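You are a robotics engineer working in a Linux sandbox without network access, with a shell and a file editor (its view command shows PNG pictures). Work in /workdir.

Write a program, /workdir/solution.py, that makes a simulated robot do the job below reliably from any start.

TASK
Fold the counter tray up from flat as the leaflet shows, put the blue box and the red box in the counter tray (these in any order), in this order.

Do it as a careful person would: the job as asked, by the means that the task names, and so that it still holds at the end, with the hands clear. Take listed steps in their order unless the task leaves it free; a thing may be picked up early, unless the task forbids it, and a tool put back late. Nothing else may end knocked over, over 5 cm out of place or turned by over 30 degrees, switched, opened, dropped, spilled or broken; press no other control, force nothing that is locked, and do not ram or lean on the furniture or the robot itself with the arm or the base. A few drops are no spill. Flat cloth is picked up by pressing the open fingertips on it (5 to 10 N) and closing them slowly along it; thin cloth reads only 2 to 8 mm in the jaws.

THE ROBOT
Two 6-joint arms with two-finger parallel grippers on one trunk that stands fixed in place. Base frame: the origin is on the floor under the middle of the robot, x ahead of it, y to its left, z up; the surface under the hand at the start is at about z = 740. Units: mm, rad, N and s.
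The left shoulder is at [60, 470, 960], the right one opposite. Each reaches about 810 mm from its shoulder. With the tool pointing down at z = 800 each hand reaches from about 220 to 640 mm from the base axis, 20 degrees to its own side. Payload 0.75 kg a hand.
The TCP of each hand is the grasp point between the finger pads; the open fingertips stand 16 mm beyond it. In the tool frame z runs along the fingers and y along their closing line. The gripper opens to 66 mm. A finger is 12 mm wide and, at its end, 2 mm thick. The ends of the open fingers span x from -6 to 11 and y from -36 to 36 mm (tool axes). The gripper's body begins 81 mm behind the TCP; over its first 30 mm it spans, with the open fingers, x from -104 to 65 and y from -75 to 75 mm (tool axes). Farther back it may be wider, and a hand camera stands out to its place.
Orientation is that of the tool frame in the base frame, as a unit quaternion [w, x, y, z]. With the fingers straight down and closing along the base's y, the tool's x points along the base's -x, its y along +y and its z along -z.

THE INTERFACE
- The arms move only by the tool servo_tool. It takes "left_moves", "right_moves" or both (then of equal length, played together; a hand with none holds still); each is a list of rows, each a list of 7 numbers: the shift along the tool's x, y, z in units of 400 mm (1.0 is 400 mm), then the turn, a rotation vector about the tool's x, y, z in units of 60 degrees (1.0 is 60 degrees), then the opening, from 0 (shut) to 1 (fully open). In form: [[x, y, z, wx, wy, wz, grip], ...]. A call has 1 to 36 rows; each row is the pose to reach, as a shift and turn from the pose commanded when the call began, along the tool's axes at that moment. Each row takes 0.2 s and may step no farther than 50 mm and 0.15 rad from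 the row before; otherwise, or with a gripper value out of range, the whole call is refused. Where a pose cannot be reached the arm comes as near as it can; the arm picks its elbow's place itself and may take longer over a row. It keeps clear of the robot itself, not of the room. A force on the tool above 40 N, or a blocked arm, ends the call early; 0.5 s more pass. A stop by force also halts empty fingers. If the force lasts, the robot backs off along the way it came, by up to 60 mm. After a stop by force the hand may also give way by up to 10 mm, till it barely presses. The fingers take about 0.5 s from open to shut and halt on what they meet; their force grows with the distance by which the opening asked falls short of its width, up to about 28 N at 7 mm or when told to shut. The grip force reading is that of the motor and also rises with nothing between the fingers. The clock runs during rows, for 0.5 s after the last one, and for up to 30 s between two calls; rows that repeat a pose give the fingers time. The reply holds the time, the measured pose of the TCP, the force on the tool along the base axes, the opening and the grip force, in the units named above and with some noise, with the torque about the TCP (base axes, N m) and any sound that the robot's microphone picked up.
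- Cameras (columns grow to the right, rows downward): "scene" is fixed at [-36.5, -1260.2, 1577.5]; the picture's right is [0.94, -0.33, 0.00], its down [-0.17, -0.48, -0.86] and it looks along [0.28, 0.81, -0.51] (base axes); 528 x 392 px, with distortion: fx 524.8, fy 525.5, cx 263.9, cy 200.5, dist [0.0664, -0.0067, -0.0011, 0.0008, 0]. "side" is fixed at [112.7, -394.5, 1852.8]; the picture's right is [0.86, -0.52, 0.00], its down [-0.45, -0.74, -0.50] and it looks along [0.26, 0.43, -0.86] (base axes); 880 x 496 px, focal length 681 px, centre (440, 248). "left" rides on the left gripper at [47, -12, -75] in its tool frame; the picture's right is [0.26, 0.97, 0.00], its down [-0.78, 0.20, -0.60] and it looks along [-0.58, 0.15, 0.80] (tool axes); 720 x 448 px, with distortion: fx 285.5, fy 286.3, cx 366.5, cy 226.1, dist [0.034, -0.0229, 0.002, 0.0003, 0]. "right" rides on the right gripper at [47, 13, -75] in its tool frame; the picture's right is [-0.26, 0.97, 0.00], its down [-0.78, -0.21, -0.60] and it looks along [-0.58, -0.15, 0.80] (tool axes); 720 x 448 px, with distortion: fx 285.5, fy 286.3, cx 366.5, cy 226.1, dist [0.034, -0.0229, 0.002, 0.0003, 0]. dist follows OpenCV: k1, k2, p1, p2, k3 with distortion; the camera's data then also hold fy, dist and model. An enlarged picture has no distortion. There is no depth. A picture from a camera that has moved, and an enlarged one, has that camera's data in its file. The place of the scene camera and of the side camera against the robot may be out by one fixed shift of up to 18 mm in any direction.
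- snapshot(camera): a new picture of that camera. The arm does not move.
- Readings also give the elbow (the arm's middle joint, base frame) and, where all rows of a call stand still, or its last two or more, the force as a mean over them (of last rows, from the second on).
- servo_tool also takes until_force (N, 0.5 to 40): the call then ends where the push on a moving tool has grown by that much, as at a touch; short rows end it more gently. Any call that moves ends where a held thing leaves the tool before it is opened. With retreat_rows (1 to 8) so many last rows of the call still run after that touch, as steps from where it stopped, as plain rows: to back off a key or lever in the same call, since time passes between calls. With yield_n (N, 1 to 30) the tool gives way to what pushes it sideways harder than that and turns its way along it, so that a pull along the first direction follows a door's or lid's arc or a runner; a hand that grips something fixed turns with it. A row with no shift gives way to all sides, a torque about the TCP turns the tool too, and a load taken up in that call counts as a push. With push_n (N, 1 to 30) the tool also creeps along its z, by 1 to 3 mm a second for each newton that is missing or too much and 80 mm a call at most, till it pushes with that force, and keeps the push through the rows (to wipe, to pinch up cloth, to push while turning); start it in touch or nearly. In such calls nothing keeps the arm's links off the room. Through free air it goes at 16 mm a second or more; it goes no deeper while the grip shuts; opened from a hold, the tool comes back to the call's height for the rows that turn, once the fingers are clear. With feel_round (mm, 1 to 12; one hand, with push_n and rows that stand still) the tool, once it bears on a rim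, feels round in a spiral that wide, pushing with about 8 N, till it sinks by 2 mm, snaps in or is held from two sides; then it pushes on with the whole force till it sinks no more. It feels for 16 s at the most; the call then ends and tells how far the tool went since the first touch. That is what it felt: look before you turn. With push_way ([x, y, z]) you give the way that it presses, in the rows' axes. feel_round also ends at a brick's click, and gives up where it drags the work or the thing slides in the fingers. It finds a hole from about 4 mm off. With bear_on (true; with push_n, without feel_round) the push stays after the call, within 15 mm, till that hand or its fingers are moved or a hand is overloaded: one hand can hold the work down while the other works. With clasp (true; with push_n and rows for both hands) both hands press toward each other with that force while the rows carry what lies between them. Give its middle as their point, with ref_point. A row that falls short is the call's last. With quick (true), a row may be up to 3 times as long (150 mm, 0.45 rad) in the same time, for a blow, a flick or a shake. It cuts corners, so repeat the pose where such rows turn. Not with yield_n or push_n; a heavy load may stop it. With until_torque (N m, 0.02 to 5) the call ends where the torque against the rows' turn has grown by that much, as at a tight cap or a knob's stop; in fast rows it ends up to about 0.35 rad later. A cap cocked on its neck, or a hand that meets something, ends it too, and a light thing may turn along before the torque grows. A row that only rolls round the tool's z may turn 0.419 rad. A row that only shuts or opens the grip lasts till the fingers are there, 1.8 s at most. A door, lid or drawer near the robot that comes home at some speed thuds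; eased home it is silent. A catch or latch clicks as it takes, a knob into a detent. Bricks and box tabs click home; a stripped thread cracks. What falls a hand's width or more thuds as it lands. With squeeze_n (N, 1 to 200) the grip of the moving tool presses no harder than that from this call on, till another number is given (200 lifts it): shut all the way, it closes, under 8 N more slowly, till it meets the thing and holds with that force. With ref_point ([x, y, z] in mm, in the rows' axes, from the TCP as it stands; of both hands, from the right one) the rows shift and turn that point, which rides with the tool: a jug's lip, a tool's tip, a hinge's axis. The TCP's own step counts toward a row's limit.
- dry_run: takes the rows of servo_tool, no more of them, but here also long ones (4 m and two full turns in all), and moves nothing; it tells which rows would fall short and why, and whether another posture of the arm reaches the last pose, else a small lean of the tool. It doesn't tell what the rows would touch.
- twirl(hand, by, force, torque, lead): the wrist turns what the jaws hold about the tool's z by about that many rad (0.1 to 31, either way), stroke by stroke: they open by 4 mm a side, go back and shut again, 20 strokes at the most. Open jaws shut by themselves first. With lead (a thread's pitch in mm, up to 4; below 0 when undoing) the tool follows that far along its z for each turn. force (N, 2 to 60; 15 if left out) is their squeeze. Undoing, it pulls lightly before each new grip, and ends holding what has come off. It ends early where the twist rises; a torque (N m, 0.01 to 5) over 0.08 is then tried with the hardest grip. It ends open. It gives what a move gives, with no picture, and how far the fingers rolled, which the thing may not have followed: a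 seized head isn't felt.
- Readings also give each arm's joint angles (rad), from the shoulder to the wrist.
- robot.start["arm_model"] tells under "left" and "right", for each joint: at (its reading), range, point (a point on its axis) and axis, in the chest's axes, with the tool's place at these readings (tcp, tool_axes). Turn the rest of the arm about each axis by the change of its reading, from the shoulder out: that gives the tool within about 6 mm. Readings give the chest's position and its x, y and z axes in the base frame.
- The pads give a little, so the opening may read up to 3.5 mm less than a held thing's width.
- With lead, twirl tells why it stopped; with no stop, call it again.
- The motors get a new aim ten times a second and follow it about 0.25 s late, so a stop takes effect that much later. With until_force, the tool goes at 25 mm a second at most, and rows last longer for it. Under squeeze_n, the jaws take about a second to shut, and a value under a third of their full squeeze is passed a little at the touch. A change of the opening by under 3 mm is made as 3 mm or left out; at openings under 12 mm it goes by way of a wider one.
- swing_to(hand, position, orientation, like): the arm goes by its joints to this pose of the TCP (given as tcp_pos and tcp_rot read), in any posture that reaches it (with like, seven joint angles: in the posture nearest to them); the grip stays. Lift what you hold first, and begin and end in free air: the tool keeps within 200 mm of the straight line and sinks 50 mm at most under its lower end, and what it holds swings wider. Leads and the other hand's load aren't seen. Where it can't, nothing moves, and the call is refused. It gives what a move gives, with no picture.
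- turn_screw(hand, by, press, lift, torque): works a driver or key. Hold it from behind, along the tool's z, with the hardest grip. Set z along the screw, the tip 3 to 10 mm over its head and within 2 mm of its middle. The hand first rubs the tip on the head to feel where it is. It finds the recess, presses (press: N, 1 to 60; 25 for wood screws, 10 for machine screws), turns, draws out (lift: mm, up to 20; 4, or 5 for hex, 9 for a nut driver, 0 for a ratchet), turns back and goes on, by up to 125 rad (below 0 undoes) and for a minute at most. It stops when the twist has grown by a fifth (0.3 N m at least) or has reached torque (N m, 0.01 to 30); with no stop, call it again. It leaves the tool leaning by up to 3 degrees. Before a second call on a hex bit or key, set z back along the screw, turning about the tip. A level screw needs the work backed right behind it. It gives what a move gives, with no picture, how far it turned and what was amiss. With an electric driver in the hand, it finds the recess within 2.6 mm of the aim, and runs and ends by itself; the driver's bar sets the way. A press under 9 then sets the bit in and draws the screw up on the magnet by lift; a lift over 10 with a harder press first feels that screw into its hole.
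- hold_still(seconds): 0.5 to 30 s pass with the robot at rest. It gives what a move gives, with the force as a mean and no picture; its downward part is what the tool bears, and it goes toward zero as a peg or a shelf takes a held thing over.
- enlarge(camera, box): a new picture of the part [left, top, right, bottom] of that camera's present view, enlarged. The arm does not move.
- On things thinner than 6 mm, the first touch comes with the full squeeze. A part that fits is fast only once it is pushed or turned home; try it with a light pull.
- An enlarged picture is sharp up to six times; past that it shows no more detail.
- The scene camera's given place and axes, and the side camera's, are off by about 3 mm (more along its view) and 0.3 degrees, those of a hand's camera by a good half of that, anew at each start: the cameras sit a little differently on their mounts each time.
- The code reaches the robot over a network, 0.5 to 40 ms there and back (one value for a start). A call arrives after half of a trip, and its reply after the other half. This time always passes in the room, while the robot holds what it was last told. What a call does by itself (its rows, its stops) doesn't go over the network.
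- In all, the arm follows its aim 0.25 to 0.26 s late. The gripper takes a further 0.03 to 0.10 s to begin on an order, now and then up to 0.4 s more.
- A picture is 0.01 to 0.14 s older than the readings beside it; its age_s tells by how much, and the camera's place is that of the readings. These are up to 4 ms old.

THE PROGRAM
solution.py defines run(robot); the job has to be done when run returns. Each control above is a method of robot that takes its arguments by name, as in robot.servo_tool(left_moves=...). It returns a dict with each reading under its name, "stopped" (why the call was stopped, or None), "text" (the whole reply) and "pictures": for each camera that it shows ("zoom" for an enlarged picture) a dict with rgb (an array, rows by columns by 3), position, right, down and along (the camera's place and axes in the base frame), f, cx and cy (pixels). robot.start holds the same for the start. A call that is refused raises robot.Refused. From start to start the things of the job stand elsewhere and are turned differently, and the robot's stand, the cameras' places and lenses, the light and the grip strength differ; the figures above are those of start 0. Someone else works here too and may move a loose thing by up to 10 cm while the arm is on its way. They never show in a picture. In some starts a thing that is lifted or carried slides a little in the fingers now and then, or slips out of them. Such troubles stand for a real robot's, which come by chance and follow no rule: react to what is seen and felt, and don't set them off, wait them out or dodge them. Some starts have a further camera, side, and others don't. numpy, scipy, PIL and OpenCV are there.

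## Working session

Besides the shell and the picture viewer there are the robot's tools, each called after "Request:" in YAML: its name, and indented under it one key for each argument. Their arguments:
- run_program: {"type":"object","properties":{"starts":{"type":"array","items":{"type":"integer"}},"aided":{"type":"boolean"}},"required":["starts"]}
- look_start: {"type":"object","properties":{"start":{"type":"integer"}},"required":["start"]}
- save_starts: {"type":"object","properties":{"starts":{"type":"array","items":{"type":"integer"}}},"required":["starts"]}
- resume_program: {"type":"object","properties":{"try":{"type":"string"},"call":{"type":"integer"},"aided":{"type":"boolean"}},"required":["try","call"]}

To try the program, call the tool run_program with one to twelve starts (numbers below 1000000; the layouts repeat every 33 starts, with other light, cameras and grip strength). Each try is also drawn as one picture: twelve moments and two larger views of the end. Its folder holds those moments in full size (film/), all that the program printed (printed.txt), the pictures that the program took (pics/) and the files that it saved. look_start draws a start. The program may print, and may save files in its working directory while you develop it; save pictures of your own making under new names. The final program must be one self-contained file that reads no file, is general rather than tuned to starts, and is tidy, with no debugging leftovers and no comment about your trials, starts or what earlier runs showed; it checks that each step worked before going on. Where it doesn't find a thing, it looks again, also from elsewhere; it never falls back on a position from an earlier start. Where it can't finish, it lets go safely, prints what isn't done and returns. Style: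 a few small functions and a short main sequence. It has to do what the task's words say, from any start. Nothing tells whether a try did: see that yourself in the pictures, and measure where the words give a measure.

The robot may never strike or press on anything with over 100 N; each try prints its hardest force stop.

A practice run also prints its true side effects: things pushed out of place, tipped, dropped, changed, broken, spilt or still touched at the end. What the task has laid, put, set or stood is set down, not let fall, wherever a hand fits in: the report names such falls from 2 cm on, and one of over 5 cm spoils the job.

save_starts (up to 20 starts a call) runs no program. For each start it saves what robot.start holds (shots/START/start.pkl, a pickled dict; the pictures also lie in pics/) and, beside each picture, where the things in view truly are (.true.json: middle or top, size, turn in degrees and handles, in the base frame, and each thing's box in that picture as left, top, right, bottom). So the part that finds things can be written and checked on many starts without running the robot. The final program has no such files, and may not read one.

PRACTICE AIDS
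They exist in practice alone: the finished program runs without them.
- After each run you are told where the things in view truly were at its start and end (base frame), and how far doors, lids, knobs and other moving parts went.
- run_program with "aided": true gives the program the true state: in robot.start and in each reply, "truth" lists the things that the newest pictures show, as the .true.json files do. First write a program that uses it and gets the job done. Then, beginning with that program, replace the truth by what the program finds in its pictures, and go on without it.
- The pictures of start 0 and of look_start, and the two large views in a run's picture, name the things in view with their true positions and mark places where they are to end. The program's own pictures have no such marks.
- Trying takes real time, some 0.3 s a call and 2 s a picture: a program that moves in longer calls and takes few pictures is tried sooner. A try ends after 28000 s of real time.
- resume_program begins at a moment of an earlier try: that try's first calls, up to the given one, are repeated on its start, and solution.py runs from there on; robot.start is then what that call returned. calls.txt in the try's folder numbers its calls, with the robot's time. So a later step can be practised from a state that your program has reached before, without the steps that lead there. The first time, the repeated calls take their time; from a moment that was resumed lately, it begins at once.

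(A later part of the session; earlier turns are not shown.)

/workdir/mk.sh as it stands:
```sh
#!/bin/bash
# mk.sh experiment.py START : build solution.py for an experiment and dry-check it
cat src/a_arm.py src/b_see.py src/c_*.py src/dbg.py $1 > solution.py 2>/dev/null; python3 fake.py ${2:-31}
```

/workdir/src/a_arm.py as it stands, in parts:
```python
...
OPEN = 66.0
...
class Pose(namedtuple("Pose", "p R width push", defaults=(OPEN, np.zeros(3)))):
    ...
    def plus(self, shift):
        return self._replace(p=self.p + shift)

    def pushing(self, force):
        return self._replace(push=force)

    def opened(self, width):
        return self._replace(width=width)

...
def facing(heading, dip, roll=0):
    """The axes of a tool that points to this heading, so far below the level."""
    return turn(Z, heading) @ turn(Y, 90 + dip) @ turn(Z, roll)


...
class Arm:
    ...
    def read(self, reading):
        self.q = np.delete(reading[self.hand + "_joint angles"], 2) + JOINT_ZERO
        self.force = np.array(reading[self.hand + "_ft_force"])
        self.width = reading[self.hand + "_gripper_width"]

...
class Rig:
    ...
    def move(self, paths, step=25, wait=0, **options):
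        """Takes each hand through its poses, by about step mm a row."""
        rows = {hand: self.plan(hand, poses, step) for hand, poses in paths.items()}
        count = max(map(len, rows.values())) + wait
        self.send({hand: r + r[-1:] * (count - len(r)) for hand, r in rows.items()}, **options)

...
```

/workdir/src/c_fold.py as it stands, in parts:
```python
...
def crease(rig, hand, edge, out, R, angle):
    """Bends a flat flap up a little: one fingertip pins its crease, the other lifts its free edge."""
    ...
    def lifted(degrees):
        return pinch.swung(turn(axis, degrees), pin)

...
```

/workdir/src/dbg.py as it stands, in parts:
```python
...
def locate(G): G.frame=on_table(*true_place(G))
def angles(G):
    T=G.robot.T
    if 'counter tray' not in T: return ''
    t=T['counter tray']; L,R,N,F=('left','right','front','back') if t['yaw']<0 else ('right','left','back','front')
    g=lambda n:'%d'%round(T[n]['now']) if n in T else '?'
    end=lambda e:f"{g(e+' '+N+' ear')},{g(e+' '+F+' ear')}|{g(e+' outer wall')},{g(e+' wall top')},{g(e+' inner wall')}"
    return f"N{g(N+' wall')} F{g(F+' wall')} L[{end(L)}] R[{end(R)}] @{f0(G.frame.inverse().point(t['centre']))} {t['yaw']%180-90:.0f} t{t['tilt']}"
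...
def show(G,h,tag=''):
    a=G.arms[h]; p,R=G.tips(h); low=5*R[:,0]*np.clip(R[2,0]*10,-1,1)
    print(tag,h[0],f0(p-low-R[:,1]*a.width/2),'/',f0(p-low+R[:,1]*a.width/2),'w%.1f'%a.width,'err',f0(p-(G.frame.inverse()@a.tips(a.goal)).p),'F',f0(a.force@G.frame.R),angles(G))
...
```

```bash
cd /workdir && cat src/a_arm.py
```

```text
"""Folds a roll-end counter tray up from its flat blank and puts two boxes in it.

Units are mm, N and degrees; joints are in rad. The tray frame has its origin on the table under
the middle of the tray's floor, X across the tray (away from the robot), Y along it (to the left).
"""
from collections import namedtuple

import cv2
import numpy as np
from scipy.ndimage import map_coordinates
from scipy.optimize import least_squares
from scipy.spatial.transform import Rotation

X, Y, Z = np.eye(3)
SIDE = {"left": 1, "right": -1}
OTHER = {"left": "right", "right": "left"}
TABLE = 740.0
OPEN = 66.0


class Failed(Exception):
    """A step could not be finished."""


# ---------------------------------------------------------------- geometry

def vec(*parts):
    return np.array(parts, float)


def unit(v):
    return v / np.linalg.norm(v, axis=-1, keepdims=True)


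def from_rotvec(v):
    return cv2.Rodrigues(np.asarray(v, float))[0]


def to_rotvec(R):
    return Rotation.from_matrix(R).as_rotvec()


def turn(axis, degrees):
    return from_rotvec(axis * np.radians(degrees))


class Frame(namedtuple("Frame", "p R")):
    """A rigid placement."""

    def __matmul__(self, other):
        return Frame(self.point(other.p), self.R @ other.R)

    def point(self, points):
        return self.p + np.asarray(points, float) @ self.R.T

    def inverse(self):
        return Frame(-self.p @ self.R, self.R.T)

    def nudged(self, shift, rotvec):
        return self @ Frame(shift, from_rotvec(rotvec))

    def toward(self, other, part):
        way = self.inverse() @ other
        return self.nudged(way.p * part, to_rotvec(way.R) * part)

    def steps_to(self, other, mm, rad):
        way = self.inverse() @ other
        return int(np.ceil(max(1, np.linalg.norm(way.p) / mm, np.linalg.norm(to_rotvec(way.R)) / rad)))


def on_table(x, y, yaw):
    return Frame(vec(x, y, TABLE), turn(Z, yaw))


# ---------------------------------------------------------------- arms

class Pose(namedtuple("Pose", "p R width push", defaults=(OPEN, np.zeros(3)))):
    """The middle between the fingertips, the tool's axes, the opening and the force to push with."""

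    def plus(self, shift):
        return self._replace(p=self.p + shift)

    def pushing(self, force):
        return self._replace(push=force)

    def opened(self, width):
        return self._replace(width=width)

    def swung(self, R, about):
        return self._replace(p=about + R @ (self.p - about), R=R @ self.R)


def facing(heading, dip, roll=0):
    """The axes of a tool that points to this heading, so far below the level."""
    return turn(Z, heading) @ turn(Y, 90 + dip) @ turn(Z, roll)


def fingertip(at, R, side, width=OPEN):
    """The pose that puts at a point the lowest corner of the fingertip on that side of the hand."""
    return Pose(at - R[:, 1] * np.sign(R[:, 1] @ side) * width / 2 + R[:, 0] * np.clip(50 * R[2, 0], -5, 5), R, width)


TIPS = Frame(vec(1, 0, 16), np.eye(3))
UPPER_ARM, FOREARM, HAND = 305.85, 300.0, 199.7
JOINT_ZERO = vec(0, 0.19595, -0.19595, 0, -0.0008, 0)
STIFFNESS = vec(160, 220, 380, 50, 110, 22) * 1000
LAG = np.array([[0, 0, 3, 0], [11, -24, 6, 14], [2, -5, 6, 4], [0, -3, 3, 2], [0, -3, 5, 0], [0, 0, 3, 0]]) / 1000
LAG_DOUBT = np.array([[1, 0, 1, 0], [4, 4, 4, 4], [3, 3, 3, 3], [3, 5, 2, 3], [3, 5, 2, 3], [2, 0, 1, 0]]) / 1000


class Arm:
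    """One arm's kinematics, its calibration, and the lag of its soft joints behind their command."""

    def __init__(self, hand, reading):
        self.hand = hand
        self.shoulder = vec(60, 470 * SIDE[hand], 960)
        self.signs = np.where([1, 0, 0, 1, 0, 1], -SIDE[hand], 1)
        self.errors = np.zeros((3, 6))
        self.lag, self.doubt = LAG.copy(), np.diag(np.r_[LAG_DOUBT.ravel(), np.zeros(6)] ** 2)
        self.read(reading)
        self.opening = min(OPEN, self.width)
        self.restart()

    def restart(self):
        """Takes the arm's present pose as a rough guess of its command."""
        self.command = self.tcp(self.q)
        self.goal, self.way, self.trim, self.push = self.q, np.zeros(6), np.zeros(6), np.zeros(3)
        self.doubt[24:, 24:] += np.diag(np.repeat([10, 0.03], 3) ** 2)

    def read(self, reading):
        self.q = np.delete(reading[self.hand + "_joint angles"], 2) + JOINT_ZERO
        self.force = np.array(reading[self.hand + "_ft_force"])
        self.width = reading[self.hand + "_gripper_width"]

    def chain(self, q):
        """The joints' places and axes, and the TCP."""
        p, R, places, axes = self.shoulder, np.eye(3), [], []
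        for angle, axis, link in zip(q, self.signs[:, None] * [Z, Y, Y, Z, Y, Z], (0, UPPER_ARM, FOREARM, 0, 0, HAND)):
            places.append(p)
            axes.append(R @ axis)
            R = R @ from_rotvec(axis * angle)
            p = p + R[:, 2] * link
        return np.array(places), np.array(axes), Frame(p, R)

    def tcp(self, q):
        return self.chain(q)[2]

    def displaced(self, shift, tilt):
        """A shift, and a turn about the shoulder."""
        R = from_rotvec(tilt)
        return Frame(self.shoulder + shift - R @ self.shoulder, R)

    def true_tcp(self, q, errors):
        """The TCP, given the errors of the joints' zeros, the arm's base and the camera's mount."""
        return self.displaced(*errors[1].reshape(2, 3)) @ self.tcp(q + errors[0])

    def tips(self, q):
        return self.true_tcp(q, self.errors) @ TIPS

    def joints(self, tips, near):
        """The joint readings that put the fingertips at a place, or None if it is out of reach."""
        p, R = self.displaced(*self.errors[1].reshape(2, 3)).inverse() @ tips @ TIPS.inverse()
        wrist = p - R[:, 2] * HAND - self.shoulder
        bend = (wrist @ wrist - UPPER_ARM ** 2 - FOREARM ** 2) / (2 * UPPER_ARM * FOREARM)
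        if abs(bend) > 0.98:
            return None
        waist, elbow = np.arctan2(wrist[1], wrist[0]), np.arccos(bend)
        lift = np.arctan2(np.hypot(*wrist[:2]), wrist[2]) - np.arctan2(np.sin(elbow), UPPER_ARM / FOREARM + bend)
        M = (from_rotvec(Z * waist) @ from_rotvec(Y * (lift + elbow))).T @ R
        both = [self.signs * vec(waist, lift, elbow, np.arctan2(s * M[1, 2], s * M[0, 2]), s * np.arccos(min(M[2, 2], 1)),
                                 np.arctan2(s * M[2, 1], -s * M[2, 0])) - self.errors[0] for s in (1, -1)]
        return min(both, key=lambda q: np.abs(q - near).sum())

    def reach(self, tips):
        q = self.joints(tips, self.goal)
        if q is None:
            raise Failed(f"the {self.hand} hand can't reach {tips.p.round()}")
        return q

    def torques(self, q, force):
        places, axes, tcp = self.chain(q)
        return np.cross(axes, tcp.point(TIPS.p) - places) @ force

    def lag_terms(self, q):
        """Per joint, what its lag depends on: the weight that it bears and the way that it last moved."""
        places, axes, tcp = self.chain(q)
        load = np.cross(axes, tcp.point([0, 0, -110]) - places) @ -Z / 500
        return np.column_stack([np.ones(6), load, self.way, self.way * np.abs(load)])

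    def command_for(self, q):
        """The TCP command that brings the joints to q and leaves them pushing with self.push."""
        self.way = np.clip(self.way + (q - self.goal) / 0.002, -1, 1)
        self.goal = q
        lag = (self.lag * self.lag_terms(q)).sum(1)
        return self.tcp(q + lag + self.trim + self.torques(q, self.push) / STIFFNESS)

    def learn(self):
        """A Kalman update of the lag and of the command, from where a move through free air has ended."""
        places, axes, tcp = self.chain(self.q)
        moves = np.r_[np.cross(axes, tcp.p - places).T, axes.T * 150]
        by_lag = (moves[:, :, None] * self.lag_terms(self.q)).reshape(6, 24)
        by_command = np.diag(np.repeat([1.0, 150], 3))
        by_command[:3, 3:] = np.cross(np.eye(3), tcp.p - self.shoulder).T
        H = np.c_[by_lag, -by_command]
        miss = np.r_[self.command.p - tcp.p, 150 * to_rotvec(self.command.R @ tcp.R.T)] - by_lag @ self.lag.ravel()
        stuck = moves * (np.abs(self.way) < 1) * LAG[:, 2:].sum(1)
        weight = np.linalg.inv(H @ self.doubt @ H.T + stuck @ stuck.T + 0.6 * np.eye(6))
        if miss @ weight @ miss > 60:
            return
        gain = self.doubt @ H.T @ weight
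        self.doubt -= gain @ H @ self.doubt
        lag, shift, tilt = np.split(gain @ miss, [24, 27])
        self.lag += lag.reshape(6, 4)
        self.command = self.displaced(shift, tilt) @ self.command


class Rig:
    """Both arms, moved by poses in the tray frame."""

    def __init__(self, robot):
        self.robot = robot
        self.arms = {hand: Arm(hand, robot.start) for hand in SIDE}
        self.frame = on_table(0, 0, 0)

    def tips(self, hand):
        arm = self.arms[hand]
        return self.frame.inverse() @ arm.tips(arm.q)

    def plan(self, hand, poses, step):
        arm, rows = self.arms[hand], []
        for pose in poses:
            start, opening, push = arm.tips(arm.goal), arm.opening, arm.push
            end = self.frame @ pose
            count = max(start.steps_to(end, step, min(0.12, step / 200)),
                        int(np.abs(arm.reach(end) - arm.goal).max() * 200 / step))
            for part in np.linspace(0, 1, count + 1)[1:]:
                q = arm.reach(start.toward(end, part))
                arm.opening = opening + (pose.width - opening) * part
                arm.push = push + (self.frame.R @ pose.push - push) * part
                rows.append((arm.command_for(q), arm.opening))
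        return rows

    def move(self, paths, step=25, wait=0, **options):
        """Takes each hand through its poses, by about step mm a row."""
        rows = {hand: self.plan(hand, poses, step) for hand, poses in paths.items()}
        count = max(map(len, rows.values())) + wait
        self.send({hand: r + r[-1:] * (count - len(r)) for hand, r in rows.items()}, **options)

    def travel(self, paths, step=35):
        """A move that ends in free air."""
        for hand in paths:
            self.arms[hand].trim = np.zeros(6)
        self.move(paths, step, wait=1)
        for hand in paths:
            self.arms[hand].learn()

    def send(self, rows, **options):
        last = {hand: self.arms[hand].command for hand in rows}
        fine = []
        for row in (dict(zip(rows, together)) for together in zip(*rows.values())):
            count = max(last[hand].steps_to(row[hand][0], 48, 0.145) for hand in row)
            fine += [{hand: (last[hand].toward(end, (i + 1) / count), width) for hand, (end, width) in row.items()}
                     for i in range(count)]
            last = {hand: row[hand][0] for hand in row}
        for first in range(0, len(fine), 36):
            self.servo(fine[first:first + 36], options)

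    def servo(self, rows, options):
        moves = {}
        for hand in rows[0]:
            arm = self.arms[hand]
            ways = [(arm.command.inverse() @ row[hand][0], row[hand][1]) for row in rows]
            moves[hand + "_moves"] = [np.r_[way.p / 400, np.degrees(to_rotvec(way.R)) / 60, np.clip(width / OPEN, 0, 1)].tolist()
                                      for way, width in ways]
            arm.command = rows[-1][hand][0]
        reply = self.robot.servo_tool(**moves, **options)
        for arm in self.arms.values():
            arm.read(reply)
        if reply["stopped"]:
            for hand in rows[0]:
                self.arms[hand].restart()
            raise Failed("stopped: " + reply["stopped"])

    def settle(self, hand, within=1.0, tries=3):
        """Takes out what is left of the lag."""
        arm = self.arms[hand]
        for _ in range(tries):
            if np.linalg.norm(arm.tips(arm.q).p - arm.tips(arm.goal).p) < within:
                return
            miss = arm.goal - arm.q
            miss[np.abs(miss) < 0.0012] = 0
            arm.trim = np.clip(arm.trim + miss * (miss * arm.way > 0.9 * np.abs(miss)), -0.015, 0.015)
            arm.way = np.where(miss, np.sign(miss), arm.way)
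            self.send({hand: [(arm.command_for(arm.goal), arm.opening)]})

    def look(self, camera):
        picture = self.robot.snapshot(camera=camera)["pictures"][camera]
        return View(picture, self.arms.get(camera))
```

```bash
cd /workdir && cat src/b_see.py src/c_fold.py
```

```text
# ---------------------------------------------------------------- seeing

def tints(rgb):
    """How much redder and bluer than the green table each pixel is, whatever the light."""
    red, green, blue = np.log(np.moveaxis(rgb, -1, 0) + 8)
    red, blue = red - green, blue - green
    table = (red + blue < -0.15) & (red < 0.03) & (green > 4)
    if table.sum() < 200:
        return red + 0.12, blue + 0.14
    return red - np.median(red[table]), blue - np.median(blue[table])


class View:
    """A picture, and where it was taken from."""

    def __init__(self, picture, arm=None):
        self.picture, self.arm = picture, arm
        axes = np.column_stack([picture["right"], picture["down"], picture["along"]])
        self.pose = Frame(np.array(picture["position"], float), Rotation.from_matrix(axes).as_matrix())
        if arm:
            self.q = arm.q
            self.mount = arm.tcp(arm.q).inverse() @ self.pose
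            self.pose = self.pose_with(arm.errors)
        self.rgb = cv2.GaussianBlur(np.asarray(picture["rgb"], np.float32), (0, 0), 0.7)
        self.redness, self.blueness = tints(self.rgb)
        self.table = np.hypot(self.redness, self.blueness) < 0.08
        self.card = np.hypot(self.redness - 0.32, self.blueness + 0.14) < 0.1

    def pose_with(self, errors):
        return (self.arm.true_tcp(self.q, errors) @ self.mount).nudged(*errors[2].reshape(2, 3))

    def pixels(self, points, pose=None):
        c = self.picture
        d = (pose or self.pose).inverse().point(points)
        x, y = np.moveaxis(d[..., :2] / np.maximum(d[..., 2:], 1e-3), -1, 0)
        k1, k2, p1, p2, k3 = c.get("dist", np.zeros(5))
        r = np.minimum(x * x + y * y, 3.0)
        scale = 1 + r * (k1 + r * (k2 + r * k3))
        x, y = x * scale + 2 * p1 * x * y + p2 * (r + 2 * x * x), y * scale + p1 * (r + 2 * y * y) + 2 * p2 * x * y
        return np.stack([c["cx"] + c["f"] * x, c["cy"] + c.get("fy", c["f"]) * y], -1) - 0.5


def sample(image, pixels):
    return map_coordinates(image, [pixels[..., 1], pixels[..., 0]], order=int(image.dtype != bool))


# A quarter of the blank's outer edge, clockwise.
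OUTLINE = [((0, 210.3), (21, 210.3)), ((23, 213.5), (44, 213.5)), ((46, 210.3), (57.7, 210.3)), ((57.7, 210.3), (61.3, 150)),
           ((70, 146.5), (103.5, 146.5)), ((103.5, 146.5), (117, 122)), ((117, 122), (119.5, 87.5)), ((121.3, 87.5), (121.3, 0))]


def outline_points():
    """Points along the blank's edge, and the outward direction at each."""
    points, normals = [], []
    for a, b in np.pad(np.array(OUTLINE), ((0, 0), (0, 0), (0, 1))):
        count = int(np.linalg.norm(b - a) / 5)
        for mirror in ((1, 1, 1), (1, -1, 1), (-1, 1, 1), (-1, -1, 1)):
            points += [(a + (b - a) * (i + 0.5) / count) * mirror for i in range(count)]
            normals += [np.cross(Z, unit(b - a)) * mirror] * count
    return np.array(points), np.array(normals)


def card_edges(view, pixels, outward, span):
    """Where, along each outward direction, card gives way to table; and whether it does."""
    along = np.arange(-span - 4, span + 4.1, 0.5)
    lines = pixels[:, None] + outward[:, None] * along[:, None]
    red = sample(view.redness, lines)
    drop = (red[:, 6:-10] - red[:, 10:-6]) * sample(view.card, lines[:, :-16]) * sample(view.table, lines[:, 16:])
    best = np.clip(drop.argmax(1), 1, drop.shape[1] - 2)
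    before, at, after = (drop[np.arange(len(best)), best + i] for i in (-1, 0, 1))
    shift = along[8:-8][best] + 0.25 * np.clip((after - before) / (2 * at - before - after + 1e-9), -2, 2)
    return pixels + outward * shift[:, None], at > 0.05


def fit_outline(view, blank):
    """The camera's pose in the flat blank's frame and its covariance, or None."""
    points, normals = outline_points()
    guess = blank.inverse() @ view.pose
    points[:, 2] = np.where(((guess.p - points) * normals).sum(1) > 0, 1, 3)
    x = np.zeros(6)
    for span in (40, 30, 20, 10, 6, 4, 4):
        def seen(where, x):
            return view.pixels(where, guess.nudged(x[:3], x[3:] / 200))
        pixels = seen(points, x)
        outward = unit(seen(points + np.cross(Z, normals), x) - pixels) @ [[0, 1], [-1, 0]]
        edges, found = card_edges(view, pixels, outward, span)
        if found.sum() < 40:
            return None
        fit = least_squares(lambda x: np.r_[((seen(points, x) - edges) * outward).sum(1)[found], x * span / 200],
                            x, loss="cauchy", f_scale=span / 6)
        x = fit.x
    if np.median(np.abs(fit.fun)) > 0.5:
        return None
    return guess.nudged(x[:3], x[3:] / 200), np.linalg.inv(fit.jac.T @ fit.jac)


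def calibrate(arms, sightings, places):
    """Fits the arms' errors and the blank's places (x, y, yaw) to sightings: (view, place's index, pose, covariance)."""
    spread = np.array([[0.012, 0.005, 0.006, 0.04, 0.04, 0.04], [5, 5, 2, 0.006, 0.006, 0], [1.5, 1.5, 3, 0.004, 0.004, 0.004]])
    weights = [np.linalg.cholesky(np.linalg.inv(0.4 * cov + 0.15 * np.eye(6))).T for *_, cov in sightings]

    def unpack(x):
        return dict(zip(arms, x[:36].reshape(2, 3, 6) * spread)), np.array(places) + x[36:].reshape(-1, 3) * 30

    def misfit(x):
        errors, places = unpack(x)
        out = [x]
        for (view, index, pose, _), weight in zip(sightings, weights):
            miss = (on_table(*places[index]) @ pose).inverse() @ view.pose_with(errors[view.arm.hand])
            out.append(weight @ np.r_[miss.p, to_rotvec(miss.R) * 200])
        return np.concatenate(out)

    fit = least_squares(misfit, np.zeros(36 + 3 * len(places)), loss="soft_l1", f_scale=2, max_nfev=15)
    errors, places = unpack(fit.x)
    for hand, arm in arms.items():
        arm.errors = errors[hand]
    print('cal rms', fit.fun[len(fit.x):].std().round(2), places)  # DBG
    return list(places)


# ---------------------------------------------------------------- folding

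PLACE = vec(370, 10, 0)


def slide(rig, goal, hands):
    """Slides the blank to a place with the fingertips of one hand or both."""
    way = rig.frame.inverse() @ goal
    half = turn(Z, -np.degrees(to_rotvec(way.R)[2]) / 2)
    touch = {hand: fingertip(vec(0, 100 * SIDE[hand] * (len(hands) - 1), 3), facing(-65 * SIDE[hand], 68), X, 0).swung(half, 0 * Z)
             for hand in hands}
    parts = [Frame(0 * Z, np.eye(3)).toward(way, part) for part in np.linspace(0, 1, way.steps_to(Frame(0 * Z, np.eye(3)), 6, 0.04) + 1)]
    paths = {hand: [Pose(*(part @ pose), 0, -9 * Z) for part in parts] for hand, pose in touch.items()}
    rig.travel({hand: [pose.plus(90 * Z), pose.plus(10 * Z)] for hand, pose in touch.items()})
    rig.move({hand: [touch[hand]] + path for hand, path in paths.items()}, wait=1)
    for hand in hands: show(rig, hand, 'slid')  # DBG
    rig.move({hand: [path[-1].pushing(0 * Z).plus(z * Z) for z in (0, 15, 90)] + [Pose(way.point(vec(-20, 230 * SIDE[hand], 150)), facing(-60 * SIDE[hand], 80))] for hand, path in paths.items()})


def crease(rig, hand, edge, out, R, angle):
    """Bends a flat flap up a little: one fingertip pins its crease, the other lifts its free edge."""
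    axis, arm = np.cross(out, Z), rig.arms[hand]
    astride = fingertip(edge + 4 * out, turn(axis, -2.3) @ R, out)
    rig.travel({hand: [astride.plus(70 * Z)]})
    rig.travel({hand: [astride.plus(8 * Z)]})
    rig.move({hand: [astride, astride.pushing(-13 * Z - 3 * out)]}, wait=2)
    pinch = Pose(np.r_[rig.tips(hand).p[:2], astride.p[2]], astride.R, 44, -17 * Z - 3 * out)
    pin = np.r_[pinch.p[:2], 3] - 31 * out

    def lifted(degrees):
        return pinch.swung(turn(axis, degrees), pin)

    rig.move({hand: [lifted(d) for d in np.r_[0, 0:4:0.5, 4:10:1.5]]}, squeeze_n=8)
    show(rig, hand, 'bite')  # DBG
    end = 8
    if arm.width > 50:
        end = angle / 2
        bite = arm.width
        rig.move({hand: [lifted(d).opened(bite - 2.5 - d / 9) for d in np.arange(10, angle + 1, 2)]}, step=8, wait=5, squeeze_n=200)
        show(rig, hand, 'crease')  # DBG
        rig.move({hand: [lifted(d).opened(bite - 2.5 - d / 9).pushing(-13 * Z) for d in np.linspace(angle, end, 4)]}, step=5)
    free = lifted(end).opened(OPEN)
    rig.move({hand: [free] + [free.pushing(0 * Z).plus(z * Z) for z in (0, 10, 60)]}, squeeze_n=200)


def raise_long_wall(rig, hand, out, seconds):
    """Folds a creased long wall well past upright and holds it there, as it springs back a long way."""
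    side, axis, holder = SIDE[hand], np.cross(out, Z), OTHER[hand]
    R = turn(axis, -15) @ facing(-90 * side, 70 - 8 * out[0])

    def at(angle, effort=1):
        along = turn(axis, angle) @ out
        tip = 64 * out + vec(0, 55 * side, 1.5) + 57 * along - 12 * turn(axis, max(angle, 70)) @ out
        return fingertip(tip, R, out).pushing(effort * (0.035 * angle * np.cross(axis, along) - along * np.clip((70 - angle) / 8, 0, 3)))

    hold = fingertip(vec(0, -65 * side, 3) - 10 * out, facing(90 * side, 55), out, 20)
    beside = at(17, 0).plus(12 * out)
    rig.travel({hand: [beside.plus(80 * Z)], holder: [hold.plus(90 * Z)]})
    rig.travel({hand: [beside], holder: [hold.plus(8 * Z)]})
    rig.move({holder: [hold, hold.pushing(-16 * Z)]})
    rig.move({hand: [at(17, 0)] + [at(angle) for angle in np.linspace(17, 134, 17)]})
    show(rig, hand, 134)  # DBG
    for s in seconds:
        rig.robot.hold_still(seconds=s)
    rig.move({hand: [at(angle, (angle - 85) / 50) for angle in (120, 105, 90)] + [at(65, 0), at(65, 0).plus(50 * Z)]}, step=10)
    rig.move({holder: [hold, hold.plus(90 * Z)]})
    print(angles(rig))  # DBG


def fold_ear(rig, hand, out):
    """Swings an ear in, low down, and pinches it flat against its long wall, so that it springs back to square."""
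    end, axis = Y * SIDE[hand], np.cross(out, Z)
    up, inward = turn(axis, 82) @ out, turn(axis, 172) @ out

    def at(angle, finger, width, effort=1):
        along, ahead = (np.cos(a) * end + np.sin(a) * inward for a in np.radians([angle, angle + 90]))
        touch = 64 * out + 87.5 * end + 1.5 * Z + 12 * up + 41 * along - 1.5 * ahead
        R = turn(axis, -10 * (angle < 70)) @ facing(-90 * SIDE[hand], 62)
        width = width if finger > 0 else width - touch @ out
        middle = touch + 5 * R[:, 0] - R[:, 1] * np.sign(R[:, 1] @ out) * finger * width / 2
        return Pose(middle, R, width, effort * 0.02 * angle * ahead * (abs(end) if finger < 0 else 1))

    beside = at(0, 1, 40).plus(14 * out)
    swing = [at(angle, 1, 25) for angle in (0, 20, 40, 60, 80, 100)] + [at(100, 1, 16), at(100, 1, 8), at(100, 1, 0), at(84, 1, 0)]
    pinch = [at(angle, -1, behind) for angle, behind in ((84, 76), (105, 74), (125, 70), (145, 68), (162, 68), (175, 68))]
    rig.travel({hand: [beside.plus(75 * Z)]})
    rig.travel({hand: [beside]})
    rig.move({hand: swing}, step=7)
    rig.move({hand: pinch[:1]}, step=2)
    rig.move({hand: pinch[1:]}, step=5, wait=4)
    show(rig, hand, 'ear')  # DBG
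    free = at(75, -1, 80, 0)
    rig.move({hand: [pose.pushing(0 * Z) for pose in pinch[::-1]] + [free, free.plus(70 * Z)]}, step=8)
    print(angles(rig))  # DBG


def roll_pose(side, outer, top, inner, reach, dip, width=OPEN):
    """With an end's three creases at these angles, one fingertip is so far along the inner wall, the other behind the outer."""
    def along(angle):
        return turn(X, side * angle) @ Y * side

    foot, last = vec(0, 91 * side, 1.5), outer + top + inner
    tip = foot + 58 * along(outer) + 6.5 * along(outer + top) + reach * along(last) + 1.5 * along(last - 90)
    back = along(dip - 90)
    width = min(width, (1.5 + (foot - tip) @ along(outer - 90)) / (back @ along(outer - 90)))
    push = (1 + (top > 0)) * along(last + 90)
    return Pose(tip + back * width / 2, turn(X, side * (dip - 90)) @ facing(0, 90), width, push)


def hold_far_wall(rig, hand):
    """Grips the far long wall and presses the tray down by it."""
    lean = turn(Y, 8)
    grip = Pose(vec(64, 42 * SIDE[hand], 1.5) + lean @ (36 * Z), lean @ facing(-90 * SIDE[hand], 57), 40)
    rig.travel({hand: [grip.plus(lean @ (70 * Z))]})
    rig.travel({hand: [grip]})
    grip = grip.opened(0)
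    rig.move({hand: [grip] * 4 + [grip.pushing(-force * lean @ Z) for force in (6, 13, 13, 13, 8)]})
    return grip


def roll_end(rig, hand, grip):
    side, holder = SIDE[hand], OTHER[hand]

    def under(angle, reach):
        return fingertip(vec(25, 91 * side, 1.5) + reach * side * turn(X, side * angle) @ Y, turn(X, -52 * side) @ facing(0, 90), -Z)

    rig.travel({hand: [under(2, 134).plus(80 * Z)]})
    rig.travel({hand: [under(2, 134)]})
    rig.move({holder: [grip, grip.plus(28 * Z)]}, step=8, wait=1)
    show(rig, holder, 'lift'); print(rig.robot.T[OTHER[hand] + ' inner wall']['centre'])  # DBG
    rig.move({hand: [under(2, 104)]}, step=10)
    pic(rig)  # DBG
    rig.move({holder: [grip] + [grip.pushing(-force * Z) for force in (6, 13, 13, 13, 8)]}, step=8)
    show(rig, holder, 'down')  # DBG
    rig.move({hand: [under(angle, 104).pushing(turn(X, side * angle) @ Z) for angle in range(2, 70, 6)]}, step=12)
    show(rig, hand, 'up')  # DBG
    rig.move({hand: [under(50, 104), under(30, 104), under(20, 110), under(20, 150)]}, step=12)
    locate(rig)  # DBG
    path = [roll_pose(side, *a) for a in ((28, 0, 0, 28, 50, 0), (45, 0, 0, 28, 50, 0), (65, 0, 0, 28, 50, 0), (85, 0, 0, 28, 50, 0), (92, 18, 14, 30, 50, 0), (92, 45, 10, 30, 50), (90, 75, 10, 30, 52), (90, 95, 20, 32, 58), (90, 100, 40, 35, 72), (90, 95, 65, 38, 85))]
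    start = Pose(vec(0, 200 * side, 26), path[0].R, 0)
    rig.travel({hand: [start.plus(45 * side * Y), start]}, step=15)
    for p in path[1:]:
        rig.move({hand: [p]}, step=6); print(angles(rig).split()[2 if side > 0 else 3], end='')  # DBG
    for w in (10, 6, 0):
        rig.move({hand: [roll_pose(side, 90, 90, 90, 40, 88).opened(w)]}, wait=2); show(rig, hand)  # DBG
    done = roll_pose(side, 90, 90, 90, 40, 88).opened(35).pushing(0 * Z)
    rig.move({hand: [done] * 3 + [done.plus(70 * Z)], holder: [grip, grip.opened(30), grip.opened(30), grip.opened(30).plus(60 * Z)]})
    print(angles(rig))  # DBG
```

```bash
cd /workdir && cat src/dbg.py; cat e15.py; cat e14.py; cat e8.py; cat lg.py; cat off.py; cat last.sh
```

```text
import pickle,time
np.set_printoptions(suppress=True,linewidth=200,precision=1)
class Spy:
    """wraps robot: logs replies"""
    def __init__(s,robot): s.r=robot; s.start=robot.start; s.Refused=robot.Refused; s.last=dict(robot.start); s.log=[]; s.rig=None; s.T={}; s.take(robot.start)
    def take(s,r):
        if 'truth' in r: s.T={t['name'].replace('counter tray ',''):t for t in r['truth']}
    def __getattr__(s,n):
        def f(**k):
            r=getattr(s.r,n)(**k); s.last.update(r); s.take(r)
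            if n=='servo_tool':
                for l in r['text'].split('\n'):
                    if l and not l.startswith(('left','right','chest','time')): print('   >>',l[:200])
            s.log.append((n,{k:v for k,v in r.items() if k!='pictures'},{h:(tuple(a.command),a.goal,a.way,a.push,a.errors) for h,a in s.rig.arms.items()},tuple(s.rig.frame)))
            return r
        return f
    def save(s): pickle.dump(s.log,open('log.pkl','wb'))
def spy(robot):
    s=Spy(robot); s.rig=Rig(s); return s.rig
def true_place(G):
    t=G.robot.T['counter tray']; return vec(*t['centre'][:2],t['yaw']%180-90)
def locate(G): G.frame=on_table(*true_place(G))
def angles(G):
    T=G.robot.T
    if 'counter tray' not in T: return ''
    t=T['counter tray']; L,R,N,F=('left','right','front','back') if t['yaw']<0 else ('right','left','back','front')
    g=lambda n:'%d'%round(T[n]['now']) if n in T else '?'
    end=lambda e:f"{g(e+' '+N+' ear')},{g(e+' '+F+' ear')}|{g(e+' outer wall')},{g(e+' wall top')},{g(e+' inner wall')}"
    return f"N{g(N+' wall')} F{g(F+' wall')} L[{end(L)}] R[{end(R)}] @{f0(G.frame.inverse().point(t['centre']))} {t['yaw']%180-90:.0f} t{t['tilt']}"
def f0(v): return ','.join('%d'%round(x) for x in v)
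def f1(v): return ','.join('%.1f'%x for x in v)
def show(G,h,tag=''):
    a=G.arms[h]; p,R=G.tips(h); low=5*R[:,0]*np.clip(R[2,0]*10,-1,1)
    print(tag,h[0],f0(p-low-R[:,1]*a.width/2),'/',f0(p-low+R[:,1]*a.width/2),'w%.1f'%a.width,'err',f0(p-(G.frame.inverse()@a.tips(a.goal)).p),'F',f0(a.force@G.frame.R),angles(G))
def pic(G,cam='scene',at=(0,0,30),r=200):
    P=G.robot.start.setdefault('pictures',{})
    if cam not in P: P[cam]=G.robot.snapshot(camera=cam)['pictures'][cam]
    c=P[cam]; d=G.frame.point(at)-c['position']; z=d@c['along']
    u,v=c['cx']+c['f']*(d@c['right'])/z,c['cy']+c['f']*(d@c['down'])/z; k=c['f']*r/z; H,W=c['rgb'].shape[:2]
    G.robot.enlarge(camera=cam,box=[int(max(0,u-k)),int(max(0,v-k*H/W)),int(min(W,u+k)),int(min(H,v+k*H/W))])
def setcal(G,c):
    for h,a in G.arms.items(): a.errors=np.array(c[h])
def run(robot):
    G=spy(robot)
    try: exp(G)
    except Failed as e: print('FAILED',str(e)[:100])
    finally: G.robot.save()
CAL31={'left': [[-0.0079, 0.0005, -0.0001, 0.0173, -0.0442, 0.0721], [-8.9122, 0.3048, -0.184, -0.0071, 0.0037, -0.0], [-2.0449, -0.2154, -0.3782, -0.0026, 0.0018, 0.0014]], 'right': [[-0.0162, -0.0006, -0.0004, 0.04, -0.0132, 0.0125], [-4.355, -0.4958, -0.8002, 0.0078, 0.0036, 0.0], [-0.2267, 0.3077, 3.1589, 0.0016, -0.0022, -0.0013]]}
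def home(G,hands=SIDE): G.travel({h:[Pose(vec(-20,SIDE[h]*230,150),facing(-SIDE[h]*60,80))] for h in hands})
def warm(G):
    for x,y,z in((20,200,190),(-40,250,120),(10,190,130),(-20,230,150)): G.travel({h:[Pose(vec(x,s*y,z),facing(-s*(60+x),80-x/4))] for h,s in SIDE.items()})
def exp(G):
    setcal(G,CAL31); locate(G)
    G.travel({h:[Pose(vec(-20,s*230,200),facing(-s*45,90))] for h,s in SIDE.items()})
    slide(G,on_table(*PLACE),SIDE); locate(G); print(G.frame.p)
    for o in(X,-X):
        crease(G,'left',121.3*o+70*Y,o,facing(-90,82+5*o[0]),38-2*o[0]); locate(G)
    home(G,['left'])
    for o in(X,-X):
        raise_long_wall(G,'left',o,[25]); locate(G)
    for h in SIDE:
        home(G); locate(G)
        g=hold_far_wall(G,OTHER[h]); locate(G)
        for o in(X,-X): fold_ear(G,h,o); locate(G)
        G.travel({h:[Pose(vec(0,200*SIDE[h],130),facing(-60*SIDE[h],70))]})
        roll_end(G,h,g)
    home(G); pic(G)
def exp(G):
    setcal(G,CAL31); locate(G); warm(G)
    hold=fingertip(vec(20,-55,3),facing(90,55),X,40)
    G.travel({'right':[hold.plus(90*Z)]}); G.travel({'right':[hold.plus(8*Z)]}); G.move({'right':[hold]+[hold.pushing(-f*Z) for f in (13,13,13,7)]}); locate(G)
    for o in(X,-X): fold_ear(G,'left',o); locate(G)
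    G.travel({'left':[Pose(vec(0,200,130),facing(-60,70))]})
    roll_end(G,'left')
def facing(az,el,roll=0):
    return turn(Z,az)@turn(Y,90+el)@turn(Z,roll)
def exp(G):
    locate(G); place=true_place(G); S=[]
    for x,y,z,az,el,roll in((-60,230,170,-70,95,0),(60,200,120,-115,75,0),(-20,120,150,-90,55,-110),(-90,150,130,-40,80,0),(0,200,100,-90,60,-40)):
        G.move({h:[Pose(vec(x,y*s,z),facing(az*s,el,roll*s))] for h,s in SIDE.items()},step=40,wait=1)
        for h in SIDE:
            v=G.look(h); t=time.process_time(); f=fit_outline(v,G.frame)
            if f: S.append((v,0,*f))
            print(h,f and np.sqrt(np.diag(f[1])),'%.2f'%(time.process_time()-t))
    t=time.process_time()
    if S: place=calibrate(G.arms,S,[place])[0]
    print(time.process_time()-t,{h:[round(float(x),1) for x in np.r_[a.offsets*1000,a.mount_error*[1,1,1,1000,1000,1000]]] for h,a in G.arms.items()})
    rng=np.random.default_rng(0)
    for i in range(50):
        tg={}
        for h,s in SIDE.items():
            a=G.arms[h]
            while True:
                P=Pose(vec(rng.uniform(-90,90),s*rng.uniform(90,300),rng.uniform(130,200)),facing(s*rng.uniform(-120,-40),rng.uniform(50,110),s*rng.uniform(-90,30)))
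                if i%2: P=Pose(*(G.frame.inverse()@a.tips(a.goal+rng.choice([-1,1],6)*rng.uniform(.01,.03,6))))
                q=a.joints(G.frame@P,a.goal)
                if q is not None and q[2]>.55 and q[4]>.5: break
            tg[h]=[P]
        G.move(tg,step=40 if i%2==0 else 10)
"""lg.py i0 i1 [run]: both hands + truth for calls i0..i1 of the newest run"""
from off import *
exec(open('src/dbg.py').read())
d=sys.argv[3] if len(sys.argv)>3 else newest(); log=pickle.load(open(d+'/log.pkl','rb'))
class R: start=[l[1] for l in log if 'time' in l[1]][0]; Refused=None
G=spy(R)
for i,(n,r,st,fr) in enumerate(log,1):
    if 'time' not in r or not int(sys.argv[1])<=i<=int(sys.argv[2]): continue
    G.robot.take(r); G.frame=Frame(*fr); o=''
    for h,a in G.arms.items():
        a.read(r); a.errors=st[h][4]; o+=f" {h[0]} {f0(G.tips(h).p)} w{a.width:.0f} F{f0(a.force)}"
    print(i,r['time'],o,angles(G))
"""offline helpers: the program's modules + loaders"""
import glob,json,pickle,sys,os
for f in ['src/a_arm.py','src/b_see.py']+sorted(glob.glob('src/c_*.py')): exec(compile(open(f).read(),f,'exec'))
np.set_printoptions(suppress=True,linewidth=200,precision=2)
def load(f):
    c=json.load(open(f[:-4]+'.json')); c={k:(np.array(v,float) if isinstance(v,list) else v) for k,v in c.items()}
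    c['rgb']=cv2.imread(f)[:,:,::-1].copy(); return c
def start(n):
    s=pickle.load(open(f'shots/{n}/start.pkl','rb')); T={}
    for f in glob.glob(f'shots/{n}/pics/*.true.json'):
        for t in json.load(open(f))['things']: T[t['name']]=t
    return s,T
def newest(): return max(glob.glob('runs/*'),key=os.path.getmtime)
def views(d=None):
    """hand-camera views of a run, with the arm state and truth at that moment"""
    d=d or newest(); log=pickle.load(open(d+'/log.pkl','rb')); fs=[f for f in sorted(glob.glob(d+'/pics/*.png')) if '/000_' not in f]
    arms={h:Arm(h,log[0][1]) for h in SIDE}; out=[]; k=0
    for n,r,st,fr in log:
        if 'time' in r:
            for a in arms.values(): a.read(r)
        if n in('snapshot','enlarge'):
            f=fs[k]; k+=1; h=f[:-4].split('_')[-1]
            if h=='zoom': continue
            if h in arms and st[h][4].ndim==2: arms[h].errors=st[h][4]
            v=View(load(f),arms.get(h)); v.file=f; v.frame=Frame(*fr); v.T={t['name'].replace('counter tray ',''):t for t in r.get('truth',[])}; out.append(v)
    return arms,out
#!/bin/bash
# montage of the pictures that the newest run took: last.sh cols width [pattern]
d=$(ls -dt runs/* | head -1); python3 mont.py v/a.png ${1:-4} ${2:-480} $(ls $d/pics/*${3}*.png | grep -v /000_); echo $d
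```

```bash
cd /workdir && for r in 024 028 029 030 032; do echo == $r; grep -E "bite|crease" runs/${r}_start31/printed.txt | cut -c1-130 | head -8; done; cat fake.py; cat e16.py
```

```text
== 024
bite r 0,-210,10 / 0,-148,4 w62.0 err 0,1,1 F -6,-13,26 N0 F0 L[0,0|0,0,0] R[0,0|0,5,4] @0,0,2 -2 t0
crease r 0,-183,49 / 1,-149,4 w56.8 err 1,2,-1 F -4,-15,26 N0 F0 L[0,0|0,0,0] R[0,0|0,4,57] @0,0,2 -2 t0
bite l -1,148,4 / -1,210,10 w62.4 err 0,-1,1 F -4,8,22 N0 F0 L[0,0|0,5,5] R[0,0|0,0,28] @0,1,2 -2 t0
crease l 0,148,4 / 0,183,49 w56.8 err 1,-3,-1 F -3,9,24 N0 F0 L[0,0|0,4,57] R[0,0|0,0,28] @0,0,2 -2 t0
bite l 59,72,3 / 122,73,10 w62.8 err -1,1,1 F 12,-7,14 N0 F9 L[0,0|0,0,28] R[0,0|0,0,28] @1,0,1 -1 t0
crease l 60,72,4 / 90,71,35 w42.8 err -7,0,-6 F -2,3,26 N0 F10 L[0,0|0,0,28] R[0,0|0,0,28] @2,-1,2 -1 t0
bite l -120,72,11 / -59,72,4 w61.2 err 1,0,2 F -10,7,23 N9 F10 L[0,0|0,0,28] R[0,0|0,0,28] @-1,-1,2 -2 t0
crease l -100,72,45 / -63,72,5 w54.4 err -1,0,-1 F -12,5,25 N50 F10 L[0,0|0,0,28] R[0,0|0,0,28] @0,-2,2 -2 t0
== 028
bite r 1,-206,11 / 1,-142,4 w64.8 err 1,2,1 F -4,-11,22 N0 F0 L[0,0|0,0,0] R[0,0|0,5,5] @1,3,2 -2 t0
crease r 2,-184,46 / 2,-146,5 w56.4 err 1,1,-1 F -3,-15,24 N0 F0 L[0,0|0,0,0] R[0,0|0,3,50] @1,4,2 -2 t0
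bite l 0,141,3 / 0,206,10 w65.2 err 0,-2,1 F -5,11,23 N0 F0 L[0,0|0,5,5] R[0,0|0,0,24] @-1,-3,2 -2 t0
crease l 1,145,5 / 1,184,46 w56.4 err 0,0,-2 F -5,12,23 N0 F0 L[0,0|0,3,50] R[0,0|0,0,24] @-1,-4,2 -2 t0
bite l 48,68,4 / 113,68,11 w64.8 err -2,0,1 F 13,-8,12 N0 F9 L[0,0|0,0,23] R[0,0|0,0,23] @-8,-1,1 -1 t0
crease l 50,67,4 / 86,66,30 w44.0 err -9,-2,-5 F 2,-1,9 N0 F3 L[0,0|0,0,23] R[0,0|0,0,23] @-5,-1,2 -1 t0
bite l -117,70,10 / -53,69,4 w64.8 err 2,0,1 F -11,9,25 N9 F3 L[0,0|0,0,23] R[0,0|0,0,23] @2,-1,1 -1 t0
crease l -105,70,38 / -59,69,5 w56.8 err -1,0,0 F -12,6,24 N39 F3 L[0,0|0,0,23] R[0,0|0,0,23] @2,-1,2 -1 t0
== 029
bite r 0,-210,10 / 0,-148,4 w62.4 err 0,1,1 F -7,-13,24 N0 F0 L[0,0|0,0,0] R[0,0|0,5,5] @1,0,1 -2 t0
crease r 1,-188,46 / 2,-150,4 w56.4 err 1,1,0 F -5,-15,26 N0 F0 L[0,0|0,0,0] R[0,0|0,2,50] @1,1,2 -2 t0
bite l -1,148,4 / -1,209,10 w61.2 err 0,-2,1 F -5,8,23 N0 F0 L[0,0|0,4,5] R[0,0|0,0,24] @0,-1,2 -2 t0
crease l 0,148,4 / -1,187,46 w57.6 err 0,-3,-1 F -1,4,24 N0 F0 L[0,0|0,4,50] R[0,0|0,0,24] @0,-1,2 -2 t0
bite l 60,71,3 / 121,72,10 w62.0 err -1,0,0 F 15,-9,12 N0 F9 L[0,0|0,0,24] R[0,0|0,0,24] @0,0,1 -2 t0
crease l 63,72,4 / 101,72,26 w44.0 err -6,1,-4 F 5,-5,10 N0 F10 L[0,0|0,0,24] R[0,0|0,0,24] @-2,0,2 -1 t0
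bite l -120,72,10 / -59,71,4 w60.8 err 1,0,2 F -10,6,24 N9 F8 L[0,0|0,0,24] R[0,0|0,0,23] @0,-1,2 -4 t0
crease l -110,72,33 / -62,71,4 w56.0 err 0,0,0 F -5,2,28 N34 F8 L[0,0|0,0,24] R[0,0|0,0,23] @0,-1,2 -5 t0
== 030
bite r 0,-210,10 / 0,-149,3 w61.6 err -1,1,1 F -7,-12,21 N0 F0 L[0,0|0,0,0] R[0,0|0,5,5] @0,0,2 -2 t0
crease r 1,-189,46 / 2,-150,4 w56.8 err 1,2,-1 F -1,-9,22 N0 F0 L[0,0|0,0,0] R[0,0|0,2,52] @0,0,2 -2 t0
bite l 0,148,4 / -1,209,10 w61.2 err 0,-2,1 F -3,9,20 N0 F0 L[0,0|0,4,5] R[0,0|0,0,24] @0,0,2 -1 t0
crease l 0,149,3 / -1,188,45 w56.8 err 1,-3,-1 F -2,6,20 N0 F0 L[0,0|0,2,52] R[0,0|0,0,24] @0,-1,2 -1 t0
bite l 59,71,3 / 123,71,10 w64.0 err -1,0,1 F 12,-9,12 N0 F10 L[0,0|0,0,24] R[0,0|0,0,24] @1,0,1 -1 t0
crease l 63,70,4 / 101,70,24 w42.8 err -6,0,-3 F 4,-5,11 N0 F7 L[0,0|0,0,24] R[0,0|0,0,24] @0,0,2 -1 t0
bite l -120,71,9 / -61,71,3 w59.6 err 2,1,1 F -8,5,18 N9 F7 L[0,0|0,0,24] R[0,0|0,0,24] @0,0,2 0 t0
crease l -109,71,34 / -62,70,4 w55.2 err 2,0,-1 F -11,5,20 N35 F7 L[0,0|0,0,24] R[0,0|0,0,24] @0,0,2 0 t0
== 032
bite l 60,71,2 / 122,72,9 w62.8 err -1,0,0 F 14,-8,12 N0 F9 L[0,0|0,0,0] R[0,0|0,0,0] @0,0,1 -1 t0
crease l 59,71,4 / 107,71,35 w56.8 err -4,0,-1 F 8,-7,11 N0 F0 L[0,0|0,0,0] R[0,0|0,0,0] @-1,0,2 -1 t0
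bite l -122,72,9 / -63,72,4 w59.2 err 2,1,1 F -9,8,21 N8 F0 L[0,0|0,0,0] R[0,0|0,0,0] @-1,0,2 -1 t0
crease l -106,72,34 / -65,71,3 w51.2 err 2,0,-3 F -10,4,19 N7 F0 L[0,0|0,0,0] R[0,0|0,0,0] @0,0,2 -1 t0
"""kinematics-only dry check of solution.py"""
import pickle,sys,json,glob,runpy
from kin import *
from lib0 import qmat
class Fake:
    class Refused(Exception): pass
    def __init__(s,n):
        s.start=pickle.load(open(f'shots/{n}/start.pkl','rb')); T={}
        for f in glob.glob(f'shots/{n}/pics/*.true.json'):
            for t in json.load(open(f))['things']: T[t['name']]=t
        s.start['truth']=list(T.values()); s.r=dict(s.start,text='')
        s.c={h:(np.array(s.r[h+'_tcp_pos']),qmat(s.r[h+'_tcp_rot'])) for h in('left','right')}; s.n=0; s.ext={h:[] for h in s.c}
    def servo_tool(s,**k):
        s.n+=1
        for h in s.c:
            if h+'_moves' not in k: continue
            p0,R0=s.c[h]; q=jq(s.r,h); pp,RR=p0,R0
            for r in k[h+'_moves']:
                p=p0+R0@r[:3]*400; R=R0@Rot.from_rotvec(np.array(r[3:6])*np.radians(60)).as_matrix()
                if np.linalg.norm(p-pp)>50 or Rot.from_matrix(RR.T@R).magnitude()>.15: print('!! row too long',s.n,file=sys.stderr)
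                pp,RR=p,R; q2=ik(h,p,R,q)
                if np.abs(q2-q).max()>.35: print('!! joint jump',s.n,h,q.round(2),q2.round(2),file=sys.stderr)
                q=q2; s.ext[h].append(q)
            s.c[h]=(p,R); s.r[h+'_joint angles']=np.insert(q-[0,0.19595,-0.19595,0,-0.0008,0],2,0); s.r[h+'_gripper_width']=r[6]*66
        return dict(s.r)
    def __getattr__(s,n): return lambda **k:dict(s.r)
import io,contextlib
F=Fake(int(sys.argv[1]))
with contextlib.redirect_stdout(io.StringIO()): runpy.run_path('solution.py')['run'](F)
print('calls',F.n)
for h,e in F.ext.items():
    if e: print(h,np.min(e,0).round(2),np.max(e,0).round(2))
def law(rig,hand,edge,out,R,sq,tilt):
    axis,arm=np.cross(out,Z),rig.arms[hand]
    astride = fingertip(edge + 3 * out, turn(axis, tilt) @ R, out)
    rig.travel({hand: [astride.plus(70 * Z)]})
    rig.travel({hand: [astride.plus(8 * Z)]})
    rig.move({hand: [astride, astride.pushing(-10 * Z)]}, wait=2)
    pinch = Pose(np.r_[rig.tips(hand).p[:2], astride.p[2]], astride.R, 44, -10 * Z)
    pin = np.r_[pinch.p[:2], 3] - 31 * out
    L=lambda d:pinch.swung(turn(axis,d),pin).pushing(turn(axis,d)@pinch.push)
    rig.move({hand: [L(d) for d in np.r_[0, 0:4:0.25]]}, squeeze_n=6)
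    for d in range(6,50,3):
        rig.move({hand:[L(d)]},step=4,squeeze_n=sq); T=rig.robot.T; e=OTHER[hand]
        print('%d:%.1f,%.1f,w%.0f'%(d,T[e+' wall top']['now'],T[e+' inner wall']['now'],arm.width),end=' ')
    free=L(25).opened(OPEN)
    rig.move({hand:[L(25),free,free.pushing(0*Z).plus(60*Z)]},step=8,squeeze_n=200); print(angles(rig))
def exp(G):
    setcal(G,CAL31); locate(G)
    G.travel({h:[Pose(vec(-20,s*230,200),facing(-s*45,90))] for h,s in SIDE.items()}); warm(G)
    law(G,'right',-210.3*Y,-Y,facing(0,68),2,-2.5); locate(G); home(G,['right'])
    law(G,'left',210.3*Y,Y,facing(0,68),4,-2.5); locate(G)
```

View /workdir/start0/pics/000_side.png

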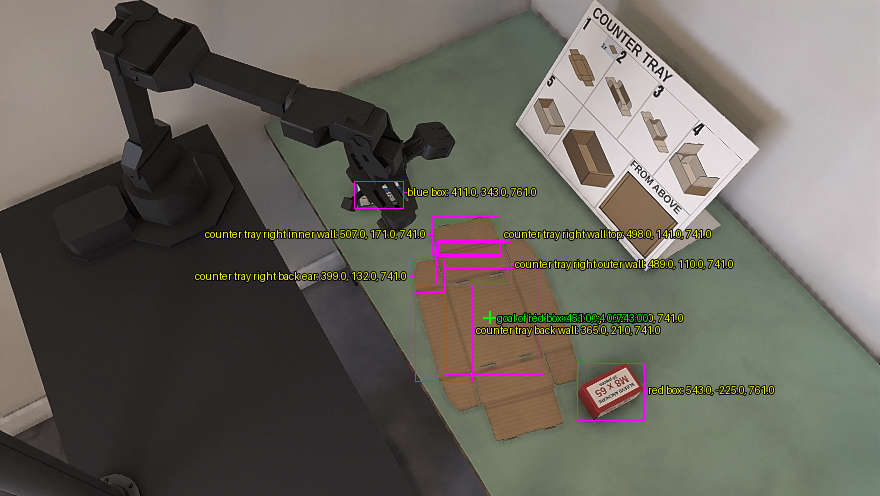

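```bash
cd /workdir && python3 - <<'E'
s=open('src/c_fold.py').read()
a=s.index("    end = 8\n"); b=s.index("def raise_long_wall")
s=s[:a]+'''    end = 8
    if arm.width > 50:
        end = angle
        rig.move({hand: [lifted(d) for d in np.arange(10, angle + 1, 2)]}, step=8, wait=2, squeeze_n=11)
        show(rig, hand, 'crease')  # DBG
    held = arm.width > 50
    if held:
        end = angle / 2
        rig.move({hand: [lifted(d).pushing(-13 * Z) for d in np.linspace(angle, end, 4)]}, step=5)
    free = lifted(end).opened(OPEN if held else arm.width)
    rig.move({hand: [free] + [free.pushing(0 * Z).plus(z * Z) for z in (0, 10, 60)]}, squeeze_n=200)
    print(angles(rig))  # DBG
    return held


'''+s[b:]
open('src/c_fold.py','w').write(s)
s=open('e15.py').read()
s=s.replace("        crease(G,'left',121.3*o+70*Y,o,facing(-90,82+5*o[0]),38-2*o[0]); locate(G)\n","""        for k in range(3):
            ok=crease(G,'left',121.3*o+70*Y,o,facing(-90,82+5*o[0]),38-2*o[0]); locate(G)
            if ok: break
        else: return
""")
open('e15.py','w').write(s)
E
./mk.sh e15.py 31 2>&1 | tail -5
```

```text
!! joint jump 5 left [ 0.7  1.1  0.7  0.1  1.4 -1. ] [ 0.7  1.3  0.3  0.   1.6 -1. ]
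calls 19
left [ 0.6  0.2  0.3 -0.1  0.4 -1. ] [0.8 1.4 1.8 0.4 1.6 0.6]
right [-0.6  0.   1.5 -0.1  0.4 -0.6] [0.9 0.9 1.9 0.2 1.3 0. ]
```

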